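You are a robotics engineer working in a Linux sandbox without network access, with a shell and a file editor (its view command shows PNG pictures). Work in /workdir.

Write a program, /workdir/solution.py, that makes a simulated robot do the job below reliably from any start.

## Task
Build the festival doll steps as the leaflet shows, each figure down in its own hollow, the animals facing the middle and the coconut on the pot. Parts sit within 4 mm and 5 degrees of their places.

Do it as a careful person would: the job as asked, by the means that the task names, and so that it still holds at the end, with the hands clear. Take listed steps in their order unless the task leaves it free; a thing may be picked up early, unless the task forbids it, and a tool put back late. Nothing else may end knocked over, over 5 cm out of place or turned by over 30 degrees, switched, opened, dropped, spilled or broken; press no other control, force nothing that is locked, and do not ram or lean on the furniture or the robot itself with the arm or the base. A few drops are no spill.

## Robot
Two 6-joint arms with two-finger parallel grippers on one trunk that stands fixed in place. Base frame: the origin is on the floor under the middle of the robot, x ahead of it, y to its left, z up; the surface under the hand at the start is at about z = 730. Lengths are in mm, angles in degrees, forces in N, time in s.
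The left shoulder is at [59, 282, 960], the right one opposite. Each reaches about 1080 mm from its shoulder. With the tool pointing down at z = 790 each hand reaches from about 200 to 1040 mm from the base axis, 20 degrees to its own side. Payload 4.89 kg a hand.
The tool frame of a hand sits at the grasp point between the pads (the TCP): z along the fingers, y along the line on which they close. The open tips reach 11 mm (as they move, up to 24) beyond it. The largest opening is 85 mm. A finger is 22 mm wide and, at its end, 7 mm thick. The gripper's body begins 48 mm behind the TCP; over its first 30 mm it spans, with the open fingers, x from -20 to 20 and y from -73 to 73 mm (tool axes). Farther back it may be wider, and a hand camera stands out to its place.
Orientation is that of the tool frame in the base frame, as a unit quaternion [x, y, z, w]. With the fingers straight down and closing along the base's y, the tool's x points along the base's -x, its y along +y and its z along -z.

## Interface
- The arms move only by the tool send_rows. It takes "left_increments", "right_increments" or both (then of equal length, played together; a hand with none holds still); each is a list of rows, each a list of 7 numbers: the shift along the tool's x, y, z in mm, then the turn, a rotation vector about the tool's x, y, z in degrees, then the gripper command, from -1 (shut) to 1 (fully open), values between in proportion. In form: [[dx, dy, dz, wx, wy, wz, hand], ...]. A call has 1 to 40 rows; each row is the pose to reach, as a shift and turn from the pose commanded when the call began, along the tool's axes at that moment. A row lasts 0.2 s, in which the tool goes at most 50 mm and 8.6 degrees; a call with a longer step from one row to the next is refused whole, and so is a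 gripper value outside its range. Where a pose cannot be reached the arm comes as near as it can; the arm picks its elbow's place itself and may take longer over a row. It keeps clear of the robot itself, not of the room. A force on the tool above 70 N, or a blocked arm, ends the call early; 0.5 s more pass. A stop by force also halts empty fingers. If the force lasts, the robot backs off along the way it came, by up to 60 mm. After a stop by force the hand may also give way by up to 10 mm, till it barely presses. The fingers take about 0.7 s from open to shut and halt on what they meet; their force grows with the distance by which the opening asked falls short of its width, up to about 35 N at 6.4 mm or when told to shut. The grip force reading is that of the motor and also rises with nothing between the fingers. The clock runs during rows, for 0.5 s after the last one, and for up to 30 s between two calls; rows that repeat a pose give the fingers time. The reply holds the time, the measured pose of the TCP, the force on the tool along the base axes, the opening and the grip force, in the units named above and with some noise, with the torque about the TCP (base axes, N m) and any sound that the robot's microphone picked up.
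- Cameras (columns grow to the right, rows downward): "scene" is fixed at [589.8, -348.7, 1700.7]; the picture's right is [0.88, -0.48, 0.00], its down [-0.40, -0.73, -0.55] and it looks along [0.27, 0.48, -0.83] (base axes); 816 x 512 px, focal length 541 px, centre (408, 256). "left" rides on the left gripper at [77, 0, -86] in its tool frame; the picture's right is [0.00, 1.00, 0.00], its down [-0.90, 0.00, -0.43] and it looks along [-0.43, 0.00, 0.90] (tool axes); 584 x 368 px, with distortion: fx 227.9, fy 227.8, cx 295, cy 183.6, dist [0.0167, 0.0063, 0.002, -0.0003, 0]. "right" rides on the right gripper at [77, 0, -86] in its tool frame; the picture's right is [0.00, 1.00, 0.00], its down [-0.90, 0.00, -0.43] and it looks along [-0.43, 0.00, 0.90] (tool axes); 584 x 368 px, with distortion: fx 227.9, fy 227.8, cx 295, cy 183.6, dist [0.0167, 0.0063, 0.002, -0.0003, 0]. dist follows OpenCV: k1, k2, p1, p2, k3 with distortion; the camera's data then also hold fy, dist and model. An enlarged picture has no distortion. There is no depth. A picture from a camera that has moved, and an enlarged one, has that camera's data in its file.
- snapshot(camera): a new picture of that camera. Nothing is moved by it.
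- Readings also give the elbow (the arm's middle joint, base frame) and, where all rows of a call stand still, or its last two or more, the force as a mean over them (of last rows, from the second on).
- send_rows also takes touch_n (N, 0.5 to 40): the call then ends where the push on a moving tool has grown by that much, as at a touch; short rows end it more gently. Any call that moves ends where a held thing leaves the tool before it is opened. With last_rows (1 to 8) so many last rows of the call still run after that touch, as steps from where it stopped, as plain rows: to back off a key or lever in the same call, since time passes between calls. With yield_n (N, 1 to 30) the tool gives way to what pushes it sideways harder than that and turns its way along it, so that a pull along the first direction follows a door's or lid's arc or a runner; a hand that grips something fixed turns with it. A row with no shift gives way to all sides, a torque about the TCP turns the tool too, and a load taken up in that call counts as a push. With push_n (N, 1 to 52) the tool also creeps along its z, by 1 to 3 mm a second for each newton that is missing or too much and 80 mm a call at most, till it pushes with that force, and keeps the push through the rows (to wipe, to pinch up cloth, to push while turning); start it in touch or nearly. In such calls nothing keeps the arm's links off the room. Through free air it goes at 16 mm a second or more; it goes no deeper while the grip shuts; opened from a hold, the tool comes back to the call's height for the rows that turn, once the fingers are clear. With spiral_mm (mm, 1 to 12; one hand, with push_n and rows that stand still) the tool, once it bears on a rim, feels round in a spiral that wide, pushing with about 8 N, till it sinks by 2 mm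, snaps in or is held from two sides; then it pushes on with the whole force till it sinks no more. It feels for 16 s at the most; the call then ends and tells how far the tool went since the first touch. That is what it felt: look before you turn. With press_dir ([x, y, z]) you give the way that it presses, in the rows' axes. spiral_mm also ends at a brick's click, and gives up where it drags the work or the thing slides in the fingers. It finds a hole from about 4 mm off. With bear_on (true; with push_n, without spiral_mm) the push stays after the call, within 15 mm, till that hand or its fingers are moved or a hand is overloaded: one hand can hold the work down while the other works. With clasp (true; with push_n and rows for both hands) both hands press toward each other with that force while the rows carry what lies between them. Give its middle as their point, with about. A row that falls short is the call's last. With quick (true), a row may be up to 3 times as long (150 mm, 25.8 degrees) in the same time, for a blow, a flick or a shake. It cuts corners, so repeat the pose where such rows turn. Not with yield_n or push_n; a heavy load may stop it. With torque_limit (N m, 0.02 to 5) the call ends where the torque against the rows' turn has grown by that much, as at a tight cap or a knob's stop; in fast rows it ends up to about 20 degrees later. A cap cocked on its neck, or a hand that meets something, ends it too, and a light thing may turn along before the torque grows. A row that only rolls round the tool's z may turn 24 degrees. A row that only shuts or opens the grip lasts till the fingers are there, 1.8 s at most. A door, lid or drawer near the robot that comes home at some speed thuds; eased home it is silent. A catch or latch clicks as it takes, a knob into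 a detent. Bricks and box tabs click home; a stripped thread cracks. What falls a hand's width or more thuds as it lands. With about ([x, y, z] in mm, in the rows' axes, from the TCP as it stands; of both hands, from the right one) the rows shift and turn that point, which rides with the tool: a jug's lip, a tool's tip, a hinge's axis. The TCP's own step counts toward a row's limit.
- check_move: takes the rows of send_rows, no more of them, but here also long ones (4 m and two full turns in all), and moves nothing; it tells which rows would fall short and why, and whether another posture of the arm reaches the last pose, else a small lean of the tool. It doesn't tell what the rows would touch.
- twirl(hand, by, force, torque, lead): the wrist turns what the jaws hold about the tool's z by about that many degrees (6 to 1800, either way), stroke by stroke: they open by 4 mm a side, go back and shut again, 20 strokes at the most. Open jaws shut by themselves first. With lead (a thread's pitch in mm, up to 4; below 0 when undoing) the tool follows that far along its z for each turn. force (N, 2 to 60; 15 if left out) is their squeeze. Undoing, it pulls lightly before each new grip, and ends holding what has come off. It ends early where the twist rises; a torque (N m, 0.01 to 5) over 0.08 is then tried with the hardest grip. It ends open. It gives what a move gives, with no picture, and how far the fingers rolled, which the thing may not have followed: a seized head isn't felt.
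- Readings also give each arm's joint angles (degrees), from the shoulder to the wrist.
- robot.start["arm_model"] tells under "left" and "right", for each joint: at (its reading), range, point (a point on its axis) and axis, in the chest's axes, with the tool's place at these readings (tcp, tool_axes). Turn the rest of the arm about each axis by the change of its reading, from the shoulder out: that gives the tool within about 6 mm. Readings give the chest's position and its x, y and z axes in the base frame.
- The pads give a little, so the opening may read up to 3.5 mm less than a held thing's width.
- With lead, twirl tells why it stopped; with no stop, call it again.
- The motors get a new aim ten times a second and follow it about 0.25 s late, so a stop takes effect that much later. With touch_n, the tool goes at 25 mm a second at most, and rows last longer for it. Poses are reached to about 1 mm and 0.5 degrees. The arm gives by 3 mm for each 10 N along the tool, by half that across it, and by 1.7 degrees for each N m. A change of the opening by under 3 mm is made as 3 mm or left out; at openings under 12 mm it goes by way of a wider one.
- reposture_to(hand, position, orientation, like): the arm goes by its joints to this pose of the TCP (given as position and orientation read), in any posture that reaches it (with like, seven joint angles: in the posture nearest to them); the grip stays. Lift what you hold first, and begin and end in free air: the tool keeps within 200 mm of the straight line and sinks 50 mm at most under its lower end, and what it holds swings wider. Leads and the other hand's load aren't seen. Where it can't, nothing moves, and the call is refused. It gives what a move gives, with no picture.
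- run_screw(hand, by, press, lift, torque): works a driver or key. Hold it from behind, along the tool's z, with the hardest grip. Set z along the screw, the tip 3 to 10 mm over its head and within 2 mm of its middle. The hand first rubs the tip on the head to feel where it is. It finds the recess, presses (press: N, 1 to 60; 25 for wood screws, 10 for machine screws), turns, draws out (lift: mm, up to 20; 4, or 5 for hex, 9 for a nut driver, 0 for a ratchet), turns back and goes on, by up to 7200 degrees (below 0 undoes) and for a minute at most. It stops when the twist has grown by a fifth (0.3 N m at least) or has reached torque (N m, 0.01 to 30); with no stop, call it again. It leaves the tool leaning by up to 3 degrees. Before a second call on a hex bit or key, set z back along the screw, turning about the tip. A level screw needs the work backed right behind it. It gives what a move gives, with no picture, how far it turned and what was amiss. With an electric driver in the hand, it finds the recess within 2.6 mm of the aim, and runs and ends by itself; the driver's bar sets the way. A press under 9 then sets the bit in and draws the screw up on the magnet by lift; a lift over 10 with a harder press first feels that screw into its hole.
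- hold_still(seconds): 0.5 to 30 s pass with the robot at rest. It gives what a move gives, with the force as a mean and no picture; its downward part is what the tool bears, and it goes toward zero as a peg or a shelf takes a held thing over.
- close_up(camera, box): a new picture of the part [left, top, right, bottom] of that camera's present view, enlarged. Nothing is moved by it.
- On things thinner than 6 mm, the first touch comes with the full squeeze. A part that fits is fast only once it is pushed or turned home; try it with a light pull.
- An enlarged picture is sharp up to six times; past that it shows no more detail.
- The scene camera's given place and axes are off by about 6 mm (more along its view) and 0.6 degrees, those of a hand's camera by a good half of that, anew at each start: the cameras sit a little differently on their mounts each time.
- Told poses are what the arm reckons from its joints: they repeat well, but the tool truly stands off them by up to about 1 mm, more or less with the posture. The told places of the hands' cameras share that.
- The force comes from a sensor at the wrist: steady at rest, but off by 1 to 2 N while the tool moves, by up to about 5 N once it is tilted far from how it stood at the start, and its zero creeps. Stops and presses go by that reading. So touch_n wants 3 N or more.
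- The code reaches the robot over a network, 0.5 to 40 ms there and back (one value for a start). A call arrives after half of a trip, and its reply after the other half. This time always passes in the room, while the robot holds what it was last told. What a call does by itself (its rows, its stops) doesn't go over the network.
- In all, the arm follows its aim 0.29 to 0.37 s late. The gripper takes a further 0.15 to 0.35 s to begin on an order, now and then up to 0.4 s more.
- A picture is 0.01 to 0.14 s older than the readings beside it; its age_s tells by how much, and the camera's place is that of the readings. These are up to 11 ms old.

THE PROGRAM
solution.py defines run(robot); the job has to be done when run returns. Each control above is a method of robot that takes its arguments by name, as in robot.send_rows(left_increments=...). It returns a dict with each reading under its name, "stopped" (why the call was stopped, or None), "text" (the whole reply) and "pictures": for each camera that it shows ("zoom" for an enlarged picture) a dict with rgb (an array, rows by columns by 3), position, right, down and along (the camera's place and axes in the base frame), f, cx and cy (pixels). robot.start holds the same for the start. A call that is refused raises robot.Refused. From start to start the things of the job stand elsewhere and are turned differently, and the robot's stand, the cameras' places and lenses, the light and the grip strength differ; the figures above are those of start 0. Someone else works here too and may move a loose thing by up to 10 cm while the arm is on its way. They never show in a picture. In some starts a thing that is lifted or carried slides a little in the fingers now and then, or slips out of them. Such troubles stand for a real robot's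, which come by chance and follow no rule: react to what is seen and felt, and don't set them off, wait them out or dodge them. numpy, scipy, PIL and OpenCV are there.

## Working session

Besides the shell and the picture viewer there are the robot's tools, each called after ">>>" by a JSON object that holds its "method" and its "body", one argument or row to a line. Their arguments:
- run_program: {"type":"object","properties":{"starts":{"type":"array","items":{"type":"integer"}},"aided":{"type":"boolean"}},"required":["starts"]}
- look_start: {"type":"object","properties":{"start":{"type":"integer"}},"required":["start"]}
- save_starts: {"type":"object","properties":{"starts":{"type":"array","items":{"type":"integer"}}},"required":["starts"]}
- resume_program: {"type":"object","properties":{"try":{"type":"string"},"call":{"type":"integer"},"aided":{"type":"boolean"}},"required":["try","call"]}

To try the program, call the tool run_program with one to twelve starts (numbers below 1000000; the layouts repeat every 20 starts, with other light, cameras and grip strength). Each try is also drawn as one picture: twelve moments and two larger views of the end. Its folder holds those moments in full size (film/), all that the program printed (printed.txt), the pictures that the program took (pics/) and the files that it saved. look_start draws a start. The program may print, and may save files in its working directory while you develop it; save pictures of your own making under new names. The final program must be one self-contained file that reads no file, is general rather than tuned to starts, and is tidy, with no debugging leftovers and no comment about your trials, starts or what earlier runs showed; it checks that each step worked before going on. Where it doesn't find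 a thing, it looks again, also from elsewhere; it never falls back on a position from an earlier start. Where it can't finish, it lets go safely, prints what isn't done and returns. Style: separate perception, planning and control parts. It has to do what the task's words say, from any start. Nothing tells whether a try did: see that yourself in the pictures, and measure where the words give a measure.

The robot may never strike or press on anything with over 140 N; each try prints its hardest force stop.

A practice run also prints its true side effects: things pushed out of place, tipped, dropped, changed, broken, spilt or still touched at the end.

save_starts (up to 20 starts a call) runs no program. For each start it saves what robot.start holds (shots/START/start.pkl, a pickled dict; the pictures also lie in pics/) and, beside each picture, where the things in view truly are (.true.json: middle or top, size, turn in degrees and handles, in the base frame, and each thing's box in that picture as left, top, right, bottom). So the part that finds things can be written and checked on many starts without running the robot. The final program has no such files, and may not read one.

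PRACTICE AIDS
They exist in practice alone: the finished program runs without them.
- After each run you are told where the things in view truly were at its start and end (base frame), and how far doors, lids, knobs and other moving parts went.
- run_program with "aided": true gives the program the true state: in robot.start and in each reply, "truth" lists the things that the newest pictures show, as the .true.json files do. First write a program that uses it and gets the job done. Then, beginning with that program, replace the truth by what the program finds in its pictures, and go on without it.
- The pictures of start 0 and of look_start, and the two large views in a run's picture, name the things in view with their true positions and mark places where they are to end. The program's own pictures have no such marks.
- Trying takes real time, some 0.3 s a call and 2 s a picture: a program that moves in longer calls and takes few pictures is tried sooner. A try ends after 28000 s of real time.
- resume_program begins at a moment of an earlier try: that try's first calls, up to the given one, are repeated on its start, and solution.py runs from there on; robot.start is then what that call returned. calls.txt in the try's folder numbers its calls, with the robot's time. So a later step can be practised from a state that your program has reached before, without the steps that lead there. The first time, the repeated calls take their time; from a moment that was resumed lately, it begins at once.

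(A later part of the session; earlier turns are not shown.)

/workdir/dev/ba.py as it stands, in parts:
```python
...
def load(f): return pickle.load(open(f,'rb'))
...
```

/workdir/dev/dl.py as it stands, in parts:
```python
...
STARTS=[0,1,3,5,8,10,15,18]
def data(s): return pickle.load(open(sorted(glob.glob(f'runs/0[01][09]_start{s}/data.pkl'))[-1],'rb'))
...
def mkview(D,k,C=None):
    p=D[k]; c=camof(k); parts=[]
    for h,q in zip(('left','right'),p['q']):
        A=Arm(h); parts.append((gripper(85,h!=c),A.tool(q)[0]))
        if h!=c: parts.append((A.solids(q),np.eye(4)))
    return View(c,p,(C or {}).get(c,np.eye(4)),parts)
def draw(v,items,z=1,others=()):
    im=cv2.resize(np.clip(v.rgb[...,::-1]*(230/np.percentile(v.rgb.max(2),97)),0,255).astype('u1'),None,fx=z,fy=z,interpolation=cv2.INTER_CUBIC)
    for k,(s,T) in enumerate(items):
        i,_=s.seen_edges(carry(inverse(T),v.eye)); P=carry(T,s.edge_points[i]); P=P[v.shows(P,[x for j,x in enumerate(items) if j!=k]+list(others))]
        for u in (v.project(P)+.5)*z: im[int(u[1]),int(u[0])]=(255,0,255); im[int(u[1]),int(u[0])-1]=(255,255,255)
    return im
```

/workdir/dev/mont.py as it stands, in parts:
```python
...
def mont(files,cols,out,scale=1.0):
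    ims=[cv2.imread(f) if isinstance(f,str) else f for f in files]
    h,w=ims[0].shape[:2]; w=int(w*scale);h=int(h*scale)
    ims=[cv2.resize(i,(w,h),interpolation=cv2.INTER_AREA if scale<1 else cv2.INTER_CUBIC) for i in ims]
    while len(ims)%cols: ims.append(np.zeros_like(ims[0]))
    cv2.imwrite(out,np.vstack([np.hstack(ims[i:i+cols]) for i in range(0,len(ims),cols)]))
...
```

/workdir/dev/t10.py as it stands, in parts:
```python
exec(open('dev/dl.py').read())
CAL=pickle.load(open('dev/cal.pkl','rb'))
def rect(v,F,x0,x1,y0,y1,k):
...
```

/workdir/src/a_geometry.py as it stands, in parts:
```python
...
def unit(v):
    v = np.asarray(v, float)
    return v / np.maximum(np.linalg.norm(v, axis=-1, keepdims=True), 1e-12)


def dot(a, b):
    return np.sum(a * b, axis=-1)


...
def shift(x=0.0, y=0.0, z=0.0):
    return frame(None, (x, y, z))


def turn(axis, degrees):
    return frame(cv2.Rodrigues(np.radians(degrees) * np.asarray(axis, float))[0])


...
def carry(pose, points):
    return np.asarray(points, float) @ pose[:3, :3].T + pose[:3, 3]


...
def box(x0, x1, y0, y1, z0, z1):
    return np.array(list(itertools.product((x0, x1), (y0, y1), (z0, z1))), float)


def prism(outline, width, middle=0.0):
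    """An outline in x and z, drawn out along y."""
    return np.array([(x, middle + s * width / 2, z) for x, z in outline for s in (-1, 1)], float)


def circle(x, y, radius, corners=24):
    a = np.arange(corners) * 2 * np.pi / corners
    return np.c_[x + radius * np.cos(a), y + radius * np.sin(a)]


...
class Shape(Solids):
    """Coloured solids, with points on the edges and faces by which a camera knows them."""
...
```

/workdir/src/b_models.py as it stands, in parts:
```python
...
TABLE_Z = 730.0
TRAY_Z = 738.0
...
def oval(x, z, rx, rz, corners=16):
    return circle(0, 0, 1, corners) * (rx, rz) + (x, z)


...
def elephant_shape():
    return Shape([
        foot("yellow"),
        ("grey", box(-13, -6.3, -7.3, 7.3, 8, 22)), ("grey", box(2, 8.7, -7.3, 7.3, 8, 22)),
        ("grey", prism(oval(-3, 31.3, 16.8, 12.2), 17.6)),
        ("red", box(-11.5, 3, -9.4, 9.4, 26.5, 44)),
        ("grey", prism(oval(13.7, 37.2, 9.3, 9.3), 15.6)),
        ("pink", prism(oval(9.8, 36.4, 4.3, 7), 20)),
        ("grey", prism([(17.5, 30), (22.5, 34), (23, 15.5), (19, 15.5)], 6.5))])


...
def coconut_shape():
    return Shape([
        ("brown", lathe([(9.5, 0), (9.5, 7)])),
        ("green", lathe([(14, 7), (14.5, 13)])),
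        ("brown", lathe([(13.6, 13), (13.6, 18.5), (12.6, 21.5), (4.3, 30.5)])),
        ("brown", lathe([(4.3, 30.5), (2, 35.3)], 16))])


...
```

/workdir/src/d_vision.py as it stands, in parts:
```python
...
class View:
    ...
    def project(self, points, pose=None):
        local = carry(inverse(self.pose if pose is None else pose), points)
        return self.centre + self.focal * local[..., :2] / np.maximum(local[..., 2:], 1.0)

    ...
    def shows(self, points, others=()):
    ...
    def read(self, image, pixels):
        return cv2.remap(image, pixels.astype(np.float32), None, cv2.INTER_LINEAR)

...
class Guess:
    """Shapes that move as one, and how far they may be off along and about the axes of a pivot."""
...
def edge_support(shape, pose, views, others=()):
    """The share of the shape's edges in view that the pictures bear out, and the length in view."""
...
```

View /workdir/view/a.png

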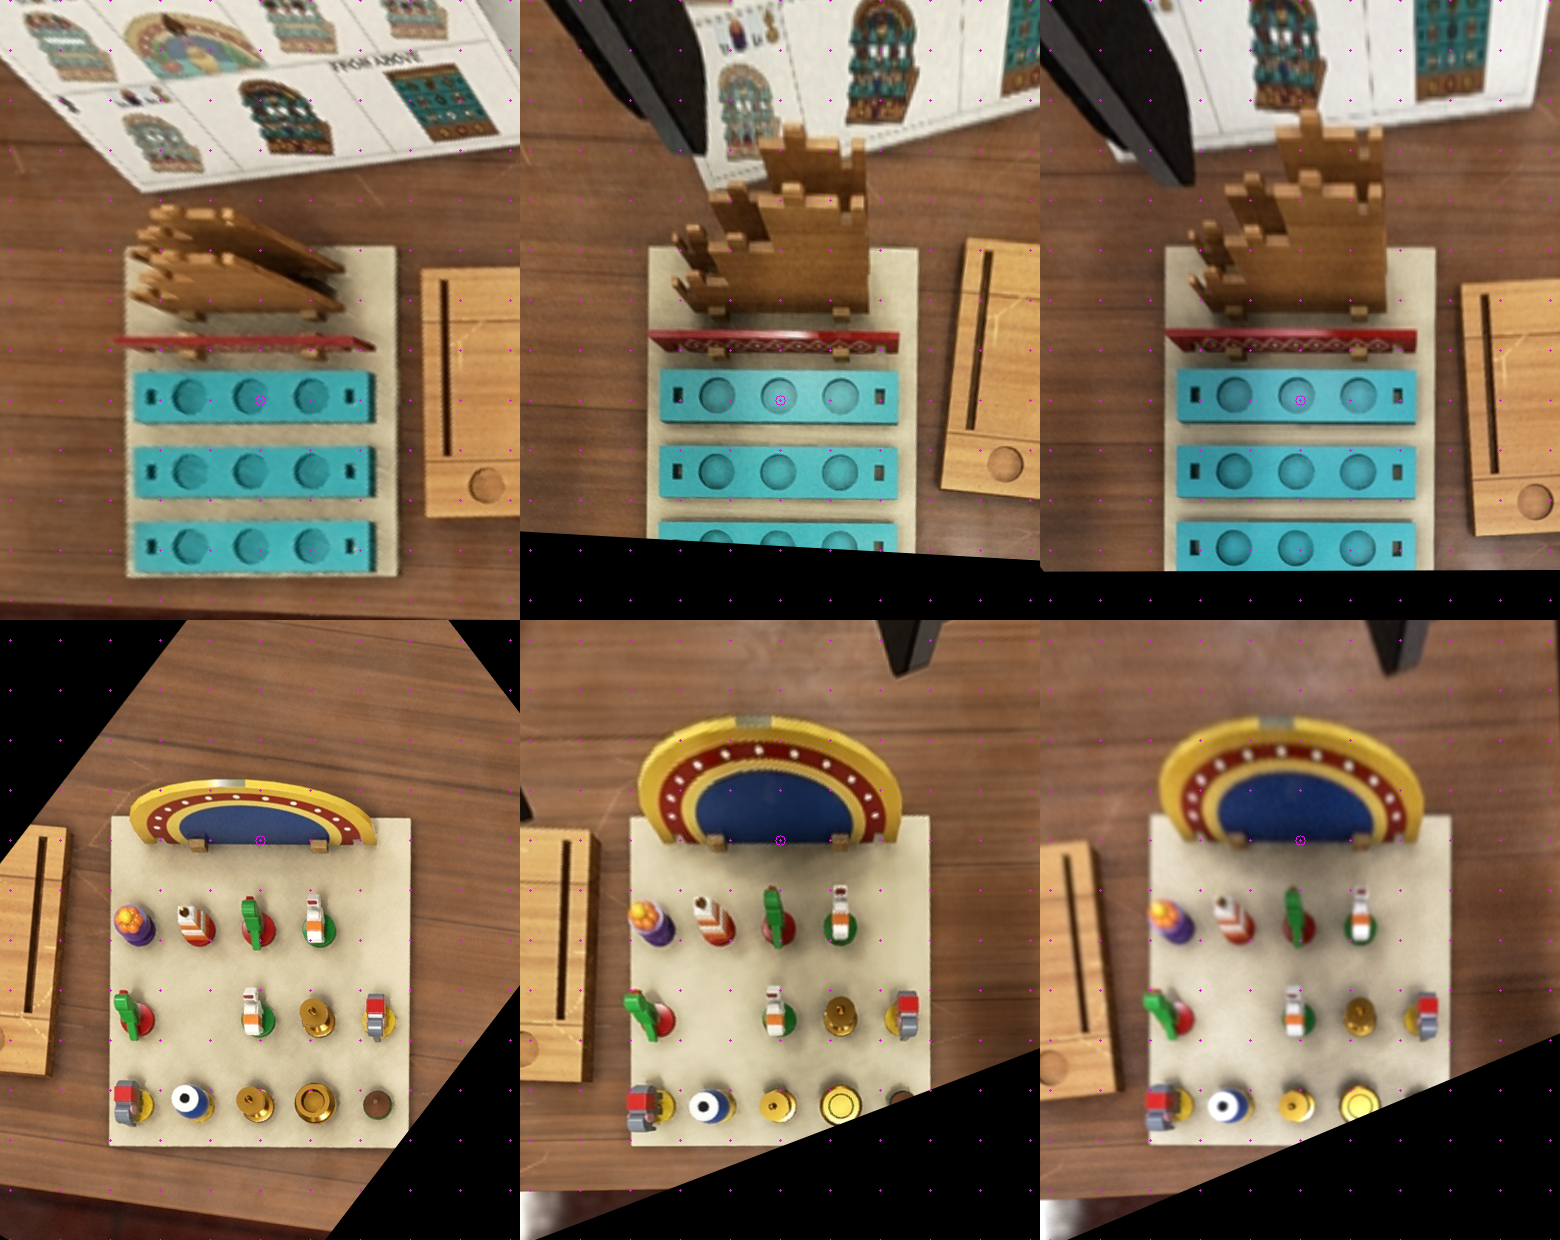

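```bash
cd /workdir; ls runs/006_start2/f*_*.pkl runs/007_start2/s_*.pkl | xargs -n1 basename | tr '\n' ' '; sed -n 1,40p dev/t4.py; grep -n "zat\|look_pose" runs/006_start2/solution.py runs/007_start2/solution.py | tail -8
```

```text
f0_coco.pkl f0_cowA.pkl f0_drum.pkl f0_eleA.pkl f0_eleB.pkl f0_lampA.pkl f0_lampB.pkl f0_parA.pkl f0_pot.pkl f1_coco.pkl f1_cowA.pkl f1_drum.pkl f1_eleB.pkl f1_lampA.pkl f1_lampB.pkl f1_parA.pkl f1_pot.pkl f2_cowA.pkl f2_cowB.pkl f2_drum.pkl f2_lampA.pkl f2_lampB.pkl f2_parB.pkl f2_pot.pkl f2_tower.pkl f3_coco.pkl f3_cowA.pkl f3_cowB.pkl f3_eleB.pkl f3_lampA.pkl f3_lampB.pkl f3_parB.pkl f3_pot.pkl f4_cowA.pkl f4_cowB.pkl f4_drum.pkl f4_lampA.pkl f4_lampB.pkl f4_parB.pkl f4_tower.pkl f5_bask.pkl f5_parA.pkl f5_tower.pkl f6_bask.pkl f6_cowA.pkl f6_cowB.pkl f6_drum.pkl f6_eleA.pkl f6_eleB.pkl f6_lampA.pkl f6_lampB.pkl f6_parA.pkl f6_parB.pkl f6_pot.pkl f6_tower.pkl f7_bask.pkl f7_coco.pkl f7_cowA.pkl f7_cowB.pkl f7_drum.pkl f7_eleB.pkl f7_lampA.pkl f7_lampB.pkl f7_parA.pkl f7_parB.pkl f7_pot.pkl f7_tower.pkl f8_bask.pkl f8_cowA.pkl f8_cowB.pkl f8_eleB.pkl f8_lampB.pkl f8_parA.pkl f8_parB.pkl f8_tower.pkl s_bask.pkl s_coco.pkl s_cowB.pkl s_drum.pkl s_eleA.pkl s_eleB.pkl s_lampA.pkl s_parA.pkl s_pot.pkl s_tower.pkl exec(open('dev/t1.py').read().split("if __name__")[0]); exec(open('src/b_models.py').read())
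import glob,sys,os
x=np.load('dev/mr2.npy');MR=x[:6];ML=np.array([2.721,-1.121,-4.659,-.129,.295,.176])
F=dict(eleA=(709.5,24,'elephant',179),drum=(708,-36,'drum',0),lampA=(707,-96,'lamp',0),pot=(706,-156,'pot',0),coco=(705,-216,'coconut',0),parA=(795,22,'parrot',-1),cowA=(792,-98,'cow',-1),lampB=(791,-158,'lamp',0),eleB=(790,-218,'elephant',179),bask=(884,21,'basket',-1),tower=(883,-39,'tower',-1),parB=(882,-99,'parrot',-1),cowB=(879,-159,'cow',-1))
def draw(v,cam,S,T,sz=330):
    i,ol=S.seen_edges(carry(inverse(T),cam[:3,3])); uv=v.proj(cam,carry(T,S.edge_points[i]))
    c=(uv.min(0)+uv.max(0))/2; k=sz/((uv.max(0)-uv.min(0)).max()*1.12)
    A=np.array([[-k,0,sz/2+k*c[0]],[0,-k,sz/2+k*c[1]]]); im=cv2.warpAffine(v.p['rgb'],A,(sz,sz),flags=cv2.INTER_CUBIC)[...,::-1].copy()
    for p in uv@A[:,:2].T+A[:,2]: cv2.circle(im,tuple((p*16).astype(int)),14,(255,255,0),-1,cv2.LINE_AA,4)
    return im
def fitfig(n):
    px,py,kind,yaw=F[n]; S=globals()[kind+'_shape'](); T=shift(px,py-.7,739.3)@turn(Z,yaw)
    fs=sorted(glob.glob(f'runs/006_start2/f?_{n}.pkl'))+glob.glob(f'runs/007_start2/s_{n}.pkl')
    Vs=[V(f) for f in fs]
    for v,f in zip(Vs,fs):
        v.name=os.path.basename(f)[:-4]; left=v.name[0]=='s' and n in('parA','bask','eleA','tower')
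        v.cam=v.told@twist(ML if left else MR); v.c=v.c+((0,-.8) if left else x[12:14])*np.array(v.f/342)
    for rad in(10,6,4,3):
        M=[match(v,v.cam,S,T,rad) for v in Vs]
        f=lambda x:np.concatenate([((v.proj(v.cam,carry(T@twist(np.r_[x[:3],0,0,x[3]]),P))-q)*nn).sum(1) for v,(P,q,nn) in zip(Vs,M)]+[x[3:]])
        s=least_squares(f,np.zeros(4),loss='cauchy',f_scale=rad/4); T=T@twist(np.r_[s.x[:3],0,0,s.x[3]])
    print(n,np.round(T[:3,3],2),round(heading(T),1),np.round(np.median(abs(s.fun)),2),[v.name[:2] for v in Vs])
    if os.environ.get('PP'):
        own=lambda P:np.abs(S.gaps(P)).argmin(1); K=len(S.hulls); lo=np.array([h.min_bound for h in S.hulls]);hi=np.array([h.max_bound for h in S.hulls])
        M=[match(v,v.cam,S,T,v.f/170*1.2) for v in Vs]; O=[own(P) if len(P) else np.zeros(0,int) for P,q,nn in M]; rnd=kind not in('parrot','cow','elephant')
        def warp(P,o,x):
            d=x.reshape(K,5)[o]; a=(P-lo[o])/(hi[o]-lo[o]); b=np.c_[d[:,0]*(1-a[:,0])+d[:,1]*a[:,0],d[:,2]*(a[:,1]-.5),d[:,3]*(1-a[:,2])+d[:,4]*a[:,2]]
            if rnd: b[:,0]=d[:,2]*(a[:,0]-.5)
            return P+b
        f=lambda x:np.concatenate([((v.proj(v.cam,carry(T,warp(P,o,x)))-q)*nn).sum(1)/(v.f/170) for v,(P,q,nn),o in zip(Vs,M,O)]+[x*.15])
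        s=least_squares(f,np.zeros(K*5),loss='cauchy',f_scale=.2,max_nfev=15)
        for k in range(K): print('   ',k,'x',np.round([lo[k,0],hi[k,0]],1),'w',round(hi[k,1]*2,1),'z',np.round([lo[k,2],hi[k,2]],1),np.round(s.x.reshape(K,5)[k],1))
    return S,T,Vs
if __name__=='__main__':
    rows=[]
    for a in sys.argv[1:]:
        n,ks=a.split(':'); S,T,Vs=fitfig(n)
        rows+=[draw(v,v.cam,S,T) for k in ks.split(',') for v in Vs if v.name[:2]==k]
    sys.path.insert(0,'dev'); from mont import mont; mont(rows,6,'view/a.png')
runs/006_start2/solution.py:43:def zat(x,h,P,z,name):
runs/006_start2/solution.py:55:        zat(x,h,p+R@[0,0,d*.7],z,name)
runs/006_start2/solution.py:70:                zat(x,'right',P,min(6,d/45),f'f{k}_{n}')
runs/006_start2/solution.py:75:        zat(x,'right',(560,200,1060),1.5,f'grip{k}')
runs/007_start2/solution.py:31:def look_pose(target,dist,az,el):
runs/007_start2/solution.py:43:def zat(x,h,P,z,name):
runs/007_start2/solution.py:55:        zat(x,h,np.array(T)*.5+.5*(p+R@[0,0,d*.7]),z,name)
runs/007_start2/solution.py:62:        P=np.array([*F[n],765.]); p,R=look_pose(P,d,az,el); x.move(h,p,R,hold=2); zat(x,h,P,5.5,'s_'+n+tag)
```

```bash
cd /workdir; sed -i 's/sz=330/sz=260/' dev/t4.py; python3 dev/t4.py parA:f0,f6,s_ eleB:f0,f6,s_ cowB:f2,f6,s_ tower:f2,f6,s_ drum:f0,f6,s_ lampA:f0,f6,s_ pot:f0,f6,s_ coco:f0,f7,s_ bask:f5,f6,s_ && echo ok
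```

```text
parA [795.04  22.57 739.67] 0.0 1.45 ['f0', 'f1', 'f5', 'f6', 'f7', 'f8', 's_']
eleB [ 790.69 -218.9   739.87] 178.6 1.52 ['f0', 'f1', 'f3', 'f6', 'f7', 'f8', 's_']
cowB [ 881.57 -159.83  739.94] -1.1 1.4 ['f2', 'f3', 'f4', 'f6', 'f7', 'f8', 's_']
tower [883.98 -39.63 739.27] -0.5 1.53 ['f2', 'f4', 'f5', 'f6', 'f7', 'f8', 's_']
drum [708.52 -36.29 739.99] -4.3 1.25 ['f0', 'f1', 'f2', 'f4', 'f6', 'f7', 's_']
lampA [707.54 -96.5  739.84] -0.6 1.16 ['f0', 'f1', 'f2', 'f3', 'f4', 'f6', 'f7', 's_']
pot [ 706.51 -156.84  739.94] 1.3 1.1 ['f0', 'f1', 'f2', 'f3', 'f6', 'f7', 's_']
coco [ 705.54 -216.62  740.73] 0.3 1.2 ['f0', 'f1', 'f3', 'f7', 's_']
bask [885.56  20.82 739.64] -10.5 1.38 ['f5', 'f6', 'f7', 'f8', 's_']
ok
```

View /workdir/view/a.png

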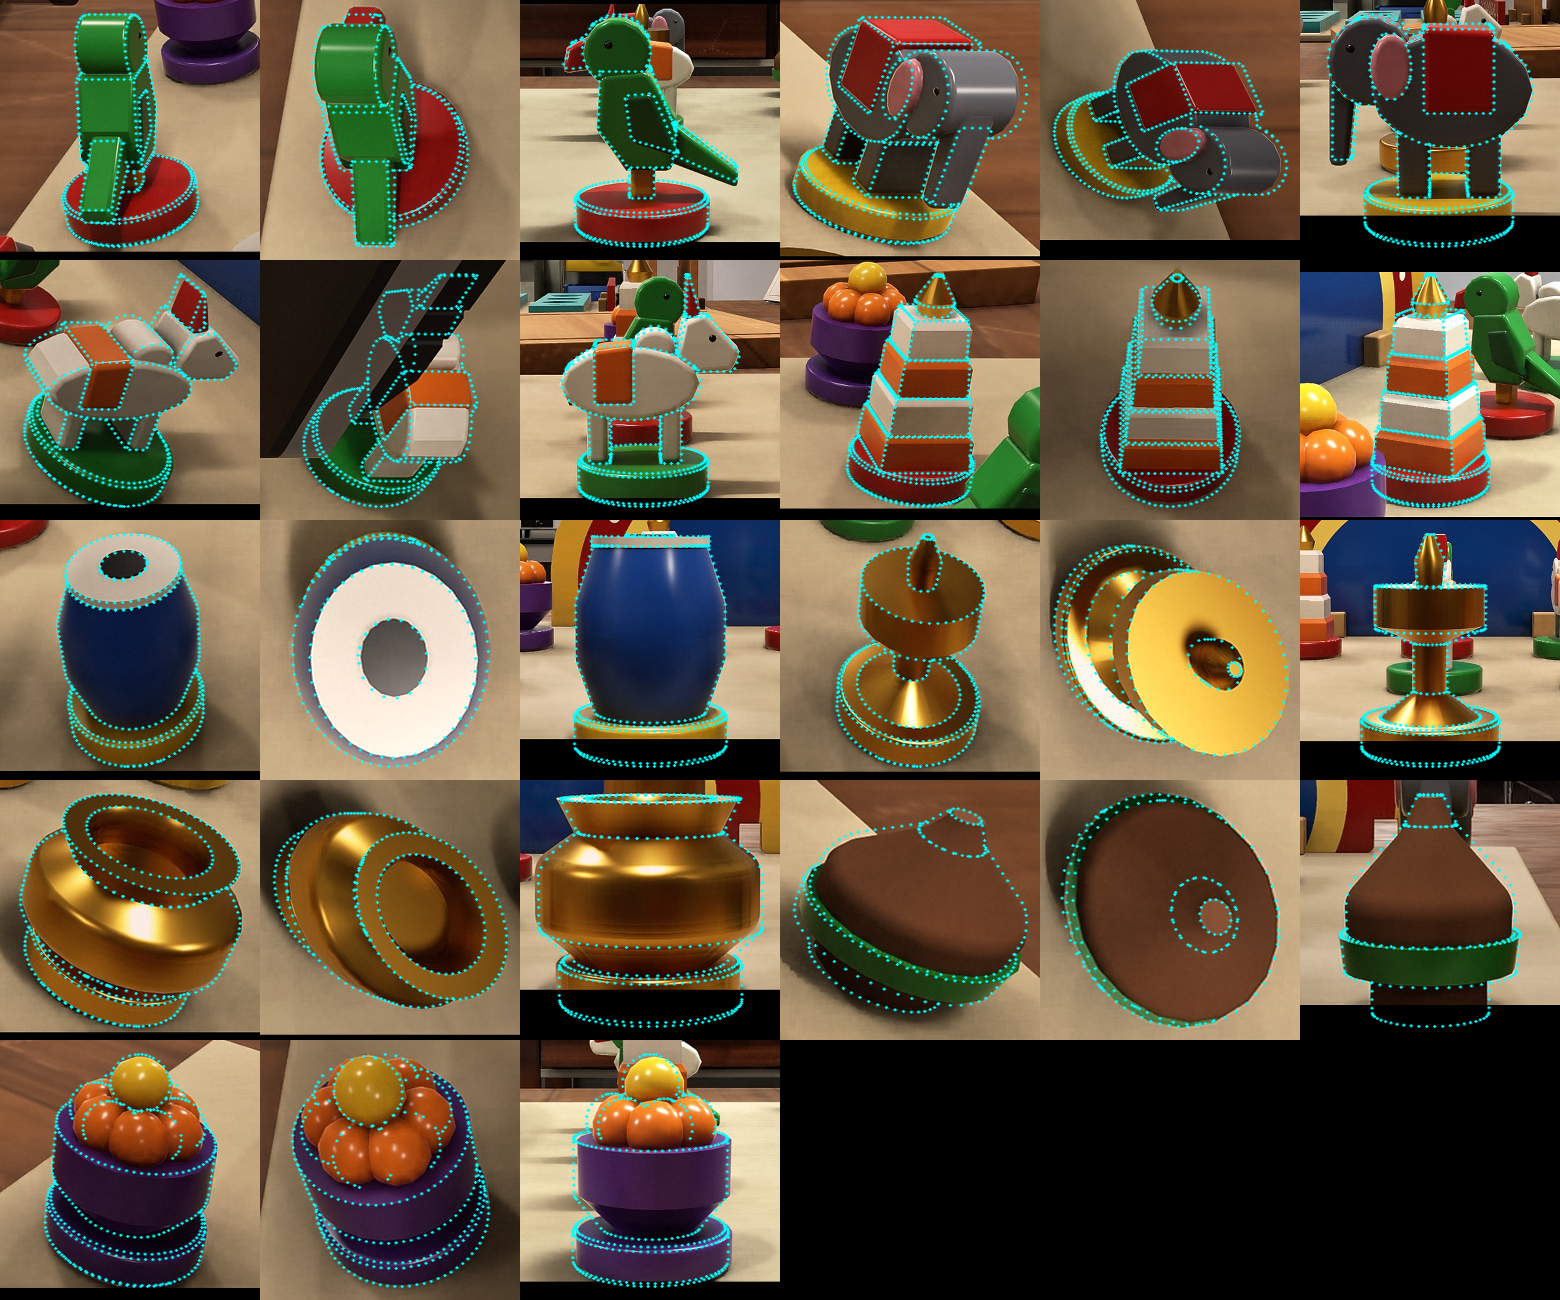

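```bash
cd /workdir; ls runs/003_start2/*.png runs/004_start2/*.png | xargs -n1 basename | tr '\n' ' '; cat > dev/t11.py <<'E'
exec(open('dev/dl.py').read())
ims=[]
for s in STARTS:
    v=mkview(data(s),'leaf'); ims.append(draw(v,[])[::-1,::-1][40:330,60:520].copy())
mont(ims,4,'view/a.png',.85)
E
python3 dev/t11.py
```

```text
base1.png base1z.png fig1.png fig1z.png film.png leaf1.png leaf1a.png leaf_scene.png tray1.png film.png fin.png s1.png s2.png s3.png s4.png s5.png s6.png s7.png s8.png s9.png top.png 
```

View /workdir/view/a.png

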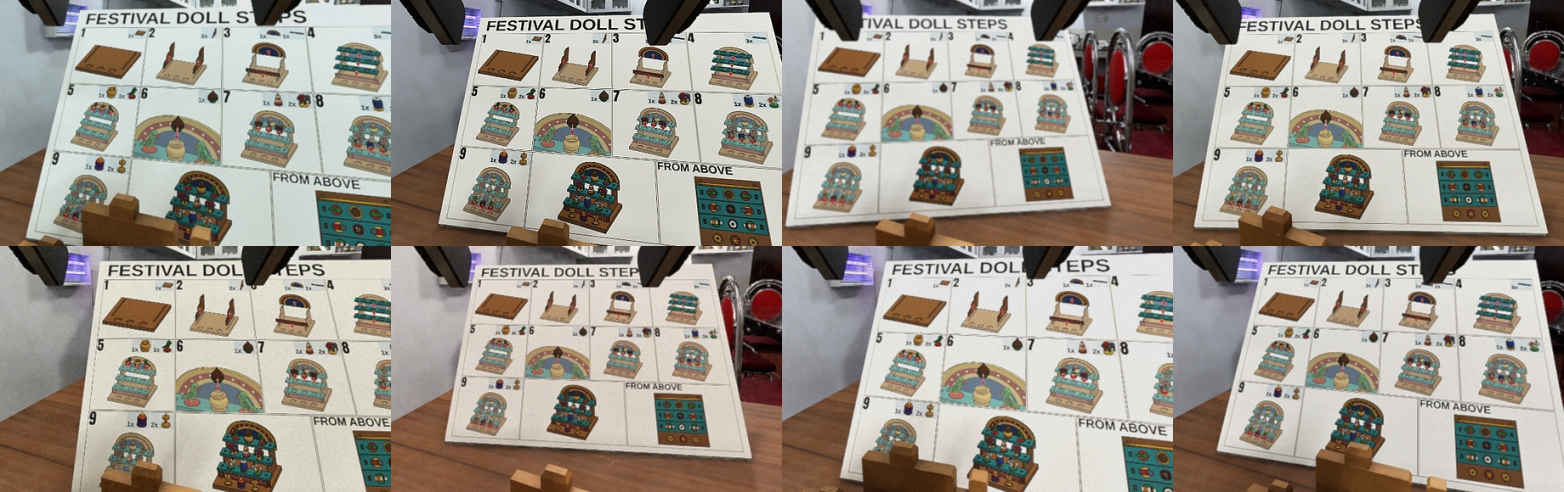

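```bash
cd /workdir; python3 -c "
import cv2,numpy as np
a=cv2.imread('runs/005_start2/top.png'); b=cv2.imread('runs/006_start2/f6_bask.png'); c=cv2.imread('runs/006_start2/f7_bask.png')
cv2.imwrite('view/a.png',np.hstack([cv2.resize(a[::-1,::-1][:,100:480],None,fx=1.6,fy=1.6,interpolation=cv2.INTER_CUBIC),cv2.resize(b[::-1,::-1][:,100:480],None,fx=1.6,fy=1.6)]))"
```

```text
(no output)
```

View /workdir/view/a.png

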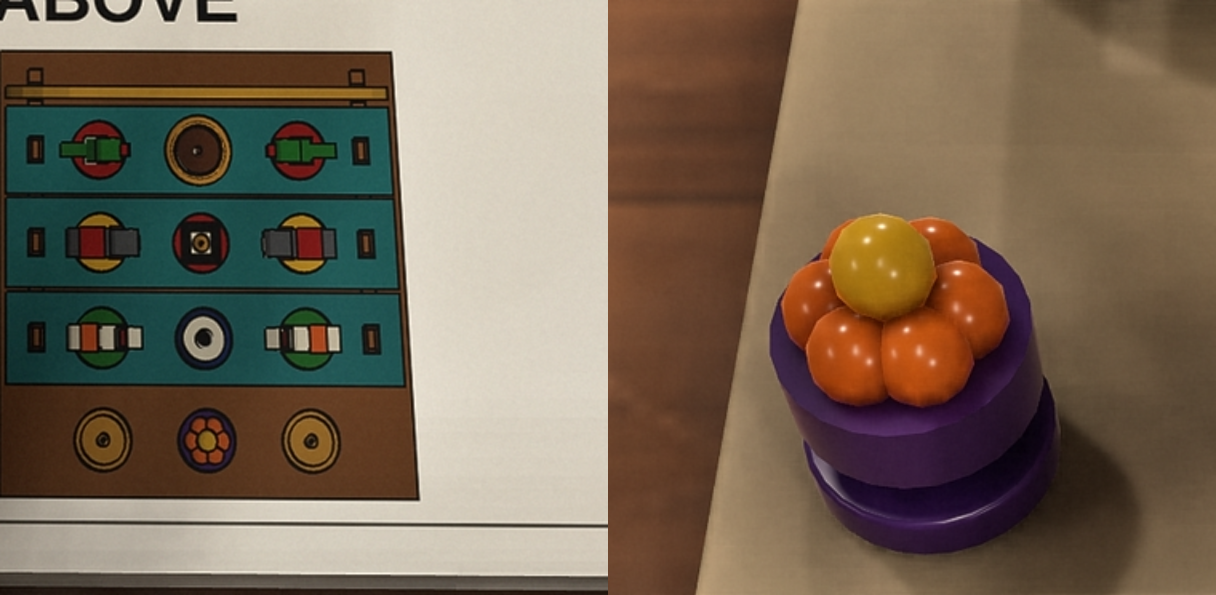

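```bash
cd /workdir; python3 - <<'E'
s=open('/workdir/src/b_models.py').read()
s=s.replace("prism(oval(13.7, 37.2, 9.3, 9.3), 15.6)","prism(oval(13.7, 37.2, 9.1, 9.1), 14.2)").replace("4.3, 7), 20)","4.3, 7), 19.6)")
s=s.replace("(12.6, 21.5), (4.3, 30.5)","(12.4, 21), (4.1, 30.3)").replace("[(4.3, 30.5), (2, 35.3)]","[(4.1, 30.3), (2, 35.3)]")
s+='''

def tray_shape(width):
    return Shape([("beige", box(-165, 165, -width / 2, width / 2, 0, TRAY_Z - TABLE_Z))], spacing=5, tolerance=0.6)


def leaflet_shape():
    return Shape([("white", carry(turn(Y, 25), box(-2, 2, -215, 215, 0, 300)))], spacing=7, tolerance=2.0)
'''
open('/workdir/src/b_models.py','w').write(s)
E
cat >> dev/dl.py <<'E'
SH={}
def shp(n):
    if n not in SH: SH[n]=tray_shape(270) if n=='trayL' else tray_shape(300) if n=='trayR' else globals()[n+'_shape']()
    return SH[n]
def layout(tr):
    g=lambda n:sorted([x for x in tr if n in x['name']],key=lambda x:x['centre'][0])
    P=lambda t,z,d=90:shift(*t['centre'][:2],z)@turn(Z,t['yaw']+d)
    L=[('base',P(g('base')[0],730))]+[('tread',P(t,738)) for t in g('tread')]+[('side',P(t,738,0)) for t in g('side')]+[('apron',P(g('apron')[0],738)),('arch',P(g('arch')[0],738))]
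    t=g('tread'); a=np.array(t[2]['centre'])-t[0]['centre']; F=shift(*t[2]['centre'][:2],730)@turn(Z,t[2]['yaw']+90); L.append(('trayL',F@shift(-11.5,-2,0)))
    A=L[7][1]; L.append(('trayR',A@shift(-140.5,0,-8)))
    for x,row in((-262,'elephant drum lamp pot coconut'),(-175,'parrot - cow lamp elephant'),(-88,'basket tower parrot cow -')):
        for y,n in zip((120,60,0,-60,-120),row.split()):
            if n!='-': L.append((n,A@shift(x,y,0)@turn(Z,180 if n=='elephant' else 30 if n=='basket' else 0)))
    return L
E
cat > dev/t12.py <<'E'
exec(open('dev/dl.py').read())
CAL=pickle.load(open('dev/cal.pkl','rb')); OUT={}; ims=[]; S={}
for s in STARTS:
    D=data(s); C=CAL[s][0]; L=layout(D['truth']); V={k:mkview(D,k,C) for k in D if k!='truth'}
    items=[(shp(n),T) for n,T in L]; txt=[]
    for i,(n,T) in enumerate(L):
        vs=[V[k] for k in(('wideL','tray','trayB') if n in('tread','side','apron','trayL') else ('cl1','cl2','cl4') if n=='base' else ('wideR','figs0','figs1','figsB','figs'))]
        others=items[:i]+items[i+1:]; g=Guess([items[i]],T,(3,3,1,.2,.2,3)); fit([g],vs,others,reaches=(4,2,1,.8)); items[i]=(shp(n),g.pose); others=items[:i]+items[i+1:]
        txt.append(f"{n} {g.step[[0,1,2,5]].round(1)} {edge_support(*items[i],vs,others)[0]:.2f}")
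        if s==15: vs=vs
        else: vs=vs+[V['sceneR' if T[1,3]<100 else 'sceneB' if n=='base' else 'sceneL']]
        for v in vs:
            sh,Tp=items[i]; P=carry(Tp,sh.face_points); N=sh.face_normals@Tp[:3,:3].T; cs=dot(N,unit(v.eye-P)); ok=cs>.2; ok[ok]=v.shows(P[ok],items)
            if ok.sum()<2: continue
            idx=np.flatnonzero(ok); idx=idx[np.random.rand(len(idx))<cs[idx]*min(1,300/len(idx))]
            if len(idx)<1: continue
            c=v.read(cv2.GaussianBlur(v.rgb,(0,0),.8),v.project(P[idx])[None])[0]; w=np.percentile(v.rgb[::4,::4].max(2),90)
            for col,x,nn in zip(sh.face_colours[idx],c,N[idx]): S.setdefault((n,str(col)),[]).append((*x,w,s,['left','right','scene'].index(v.camera),nn[2]))
    if s in(0,3): print(s,'; '.join(txt))
    OUT[s]=[(n,T) for (n,_),(_,T) in zip(L,items)]
    if s in(3,10): ims+=[draw(V[k],items) for k in('trayB','figs0','figsB')]
pickle.dump(OUT,open('dev/scenes.pkl','wb')); pickle.dump(S,open('dev/cols.pkl','wb')); mont(ims,3,'view/a.png',.9)
E
python3 dev/t12.py
```

```text
0 base [-0.5 -0.9  0.7 -0. ] 0.86; tread [-0.1  0.5  0.6  0.3] 0.77; tread [-0.1 -0.6  0.3  0.2] 0.86; tread [ 0.2 -0.8  0.1  0.2] 0.89; side [0.4 1.2 0.  0.4] 0.68; side [ 1.  -0.  -0.7 -0.1] 0.69; apron [ 0.7 -0.6 -1.   0.2] 0.79; arch [ 2.4  1.4  2.2 -0.3] 0.81; trayL [-0.7  1.   0.4  0.2] 0.99; trayR [ 1.8  1.8  1.2 -0.2] 0.94; elephant [ 1.4 -0.3  1.1 -1. ] 0.50; drum [-1.3  2.5  1.4  1.2] 0.63; lamp [-1.1  2.1 -0.7 -1.4] 0.68; pot [-1.3  1.6 -0.6 -1.6] 0.69; coconut [-2.   1.9  1.5 -3.2] 0.63; parrot [-2.6  0.2  0.9 -2.1] 0.41; cow [-2.4  2.  -0.3 -0.6] 0.68; lamp [-1.4  0.6 -2.  -1.1] 0.64; elephant [ 2.4  0.4 -1.5 -2. ] 0.55; basket [-0.2  1.6  0.6 -1.8] 0.50; tower [-0.   1.9  1.   0.1] 0.64; parrot [-0.   1.8  0.7  0.2] 0.73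; cow [-0.7  1.6  1.7 -0.5] 0.69
3 base [ 0.  -0.5  0.9 -0.5] 0.82; tread [ 1.3  0.2  0.3 -0.3] 0.75; tread [ 1.5  0.3 -0.2 -0.4] 0.85; tread [ 1.7  0.1  0.  -0.4] 0.84; side [ 1.   2.5 -0.8 -0.3] 0.64; side [ 0.7  1.3 -0.5 -0.6] 0.67; apron [ 2.5 -0.1 -1.4 -0.3] 0.79; arch [ 0.2 -0.3  0.9 -0.4] 0.87; trayL [ 0.8  1.9  0.4 -0.4] 0.98; trayR [ 0.2  0.7 -0.2 -0.4] 0.94; elephant [ 2.1 -0.7  0.4  2.6] 0.55; drum [-2.4  0.2  2.  -0.2] 0.55; lamp [-3.1  1.6  0.1  0.2] 0.78; pot [-0.3 -0.3 -0.8 -2.5] 0.38; coconut [-1.7 -0.3  0.8  0. ] 0.31; parrot [-1.7  1.8 -1.1  4.2] 0.40; cow [-1.2  1.2 -0.8  1.2] 0.46; lamp [-1.4 -0.5  0.6  1.5] 0.45; elephant [-0.1  0.2 -0.4 -0.5] 0.34; basket [ 0.3  1.5 -0.  -0.4] 0.70; tower [-1.3  0.9  0.4  0.8] 0.72; parrot [-1.6  0.5  0.   0.4] 0.77; cow [-2.3  0.3  0.3 -0.3] 0.75
```

View /workdir/view/a.png

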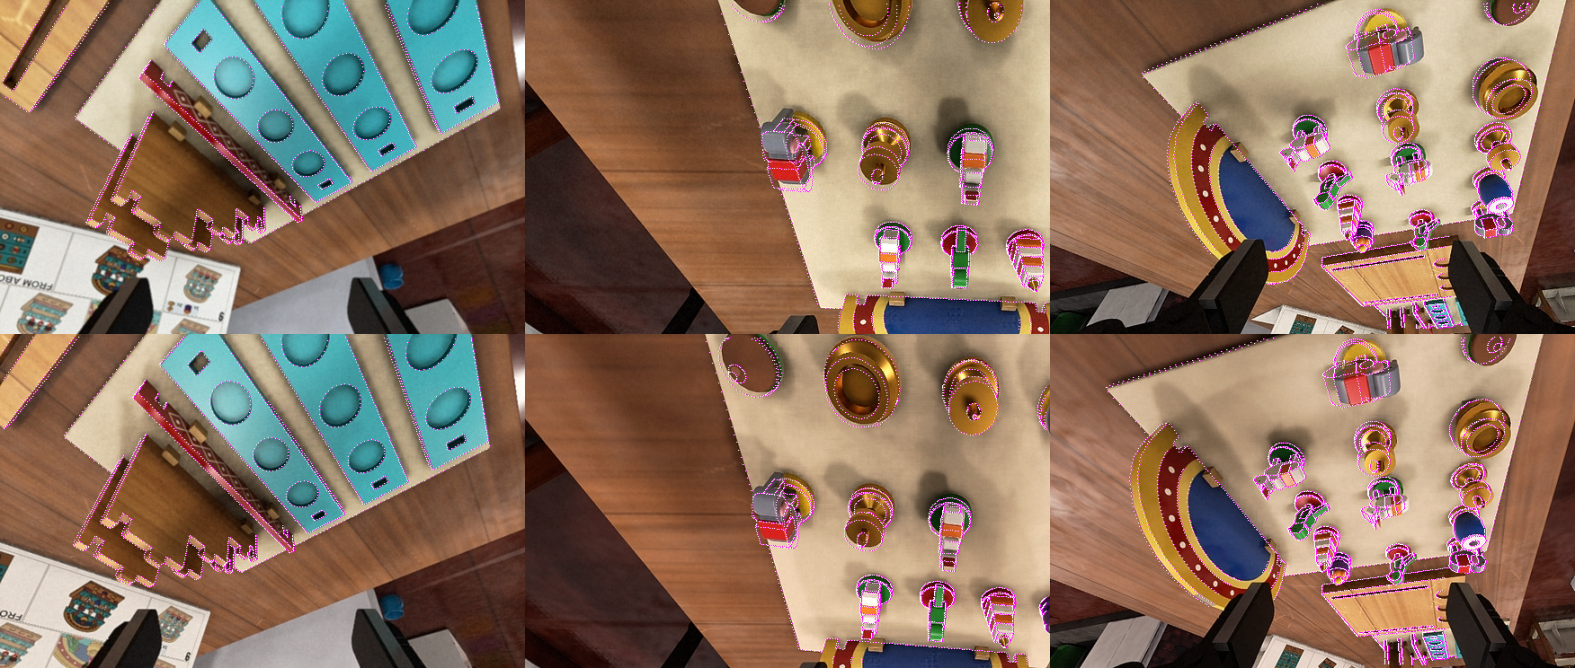

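```bash
cd /workdir; sed -i 's/(-262,/(-265,/; s/(-175,/(-180,/; s/(-88,/(-90.5,/' dev/dl.py; python3 dev/t12.py | cut -c 290-; cat > dev/t13.py <<'E'
import pickle,numpy as np,cv2
S=pickle.load(open('dev/cols.pkl','rb'))
import collections; C=collections.defaultdict(list)
for (n,c),v in S.items(): C[c]+=v
ims=[]
for c,v in sorted(C.items()):
    v=np.array(v); L=np.log(v[:,:3]+.08*v[:,3:4]); f=np.c_[L[:,0]-L[:,1],L[:,2]-L[:,1],L.mean(1)-np.log(v[:,3])]
    m=np.median(f,0); print(c,len(v),m.round(2),(np.percentile(f,84,0)-np.percentile(f,16,0)).round(2)/2)
    im=np.full((300,300,3),128,'u1')
    for x,y in zip(f,v): cv2.circle(im,(int(150+x[0]*70),int(150-x[1]*70)),1,tuple(float(min(255,k*200/y[3])) for k in y[2::-1]),-1)
    cv2.line(im,(150,0),(150,300),(0,0,0));cv2.line(im,(0,150),(300,150),(0,0,0)); cv2.putText(im,c,(5,15),0,.5,(255,255,255)); ims.append(im)
v=np.array(C['beige'])
for s in (0,1,3,5,8,10,15,18):
    print(s,[np.median(v[(v[:,4]==s)&(v[:,5]==k),:4],0).round().tolist() for k in range(3 if s!=15 else 2)])
import sys; sys.path.insert(0,'dev'); from mont import mont; mont(ims,6,'view/a.png',.85)
E
python3 dev/t13.py
```

```text
0.2] 0.99; trayR [ 1.8  1.8  1.2 -0.2] 0.95; elephant [-1.6 -0.9  0.7 -2.6] 0.51; drum [ 1.3  2.3  1.6 -0. ] 0.62; lamp [1.4 2.3 1.2 2.3] 0.73; pot [1.  2.2 1.1 1.8] 0.79; coconut [ 1.   1.9  1.4 -3.7] 0.63; parrot [1.5 2.1 1.2 2.1] 0.66; cow [ 1.7  2.1  1.  -0.2] 0.71; lamp [ 1.1  1.9  1.5 -2.6] 0.73; elephant [-0.8 -1.   0.8 -3.3] 0.61; basket [ 2.7  0.3 -2.6 -2.1] 0.51; tower [ 1.8  1.1  0.3 -0.5] 0.52; parrot [2.3 1.8 0.5 0.2] 0.72; cow [ 1.8  1.6  1.3 -0.4] 0.68
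.4 -0.4] 0.98; trayR [ 0.2  0.7 -0.2 -0.4] 0.94; elephant [-0.4 -2.9 -0.5  1.2] 0.71; drum [ 0.   1.9  0.8 -0.4] 0.72; lamp [-0.3  1.6  0.5 -0.8] 0.81; pot [-0.9  1.5  0.5 -1. ] 0.84; coconut [-1.5  1.2  0.9  1. ] 0.77; parrot [0.9 1.9 0.1 1.4] 0.73; cow [-0.1  1.1  0.4  0.2] 0.72; lamp [-0.7  0.9  0.7 -3.3] 0.78; elephant [ 1.1 -0.3  0.2 -2.3] 0.63; basket [ 2.5  0.2 -0.1 -0.6] 0.70; tower [1.2 0.9 0.4 0.8] 0.71; parrot [0.8 0.5 0.  0.4] 0.77; cow [ 0.2  0.3  0.3 -0.3] 0.75
beige 18853 [ 0.07 -0.17 -0.15] [0.04 0.04 0.23]
blue 7187 [-0.27  0.45 -1.02] [0.175 0.19  0.24 ]
brown 2320 [ 0.36 -0.33 -0.94] [0.065 0.035 0.145]
dark 482 [ 0.01 -0.02 -0.68] [0.03  0.025 0.575]
gold 24755 [ 0.31 -0.83 -0.9 ] [0.095 0.17  0.385]
green 16508 [-0.57 -0.66 -1.01] [0.345 0.185 0.35 ]
grey 6219 [ 0.07 -0.04 -0.6 ] [0.105 0.135 0.34 ]
orange 7170 [ 0.48 -0.56 -0.55] [0.185 0.265 0.305]
pale 7797 [ 0.25 -0.38 -0.27] [0.065 0.05  0.17 ]
pink 702 [ 0.3  -0.03 -0.52] [0.115 0.065 0.215]
purple 4425 [ 0.38  0.52 -0.96] [0.125 0.295 0.305]
red 19206 [ 0.82 -0.17 -1.02] [0.43  0.105 0.37 ]
teal 21282 [-0.71  0.03 -0.33] [0.155 0.025 0.175]
white 13108 [ 0.04 -0.08 -0.07] [0.055 0.07  0.26 ]
wood 10756 [ 0.36 -0.53 -0.91] [0.06  0.08  0.345]
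yellow 7710 [ 0.19 -0.83 -0.52] [0.065 0.275 0.265]
0 [[174.0, 174.0, 146.0, 226.0], [180.0, 167.0, 133.0, 207.0], [201.0, 185.0, 148.0, 220.0]]
1 [[182.0, 176.0, 149.0, 220.0], [202.0, 185.0, 156.0, 222.0], [211.0, 206.0, 185.0, 226.0]]
3 [[114.0, 108.0, 91.0, 140.0], [206.0, 186.0, 149.0, 230.0], [186.0, 169.0, 140.0, 205.0]]
5 [[187.0, 181.0, 151.0, 229.0], [210.0, 196.0, 158.0, 231.0], [225.0, 214.0, 180.0, 249.0]]
8 [[179.0, 165.0, 133.0, 222.0], [186.0, 171.0, 135.0, 208.0], [234.0, 225.0, 185.0, 248.0]]
10 [[173.0, 157.0, 129.0, 202.0], [201.0, 173.0, 139.0, 225.0], [215.0, 196.0, 162.0, 242.0]]
15 [[186.0, 175.0, 145.0, 230.0], [178.0, 170.0, 139.0, 196.0]]
18 [[155.0, 143.0, 122.0, 202.0], [180.0, 166.0, 142.0, 209.0], [214.0, 196.0, 163.0, 237.0]]
```

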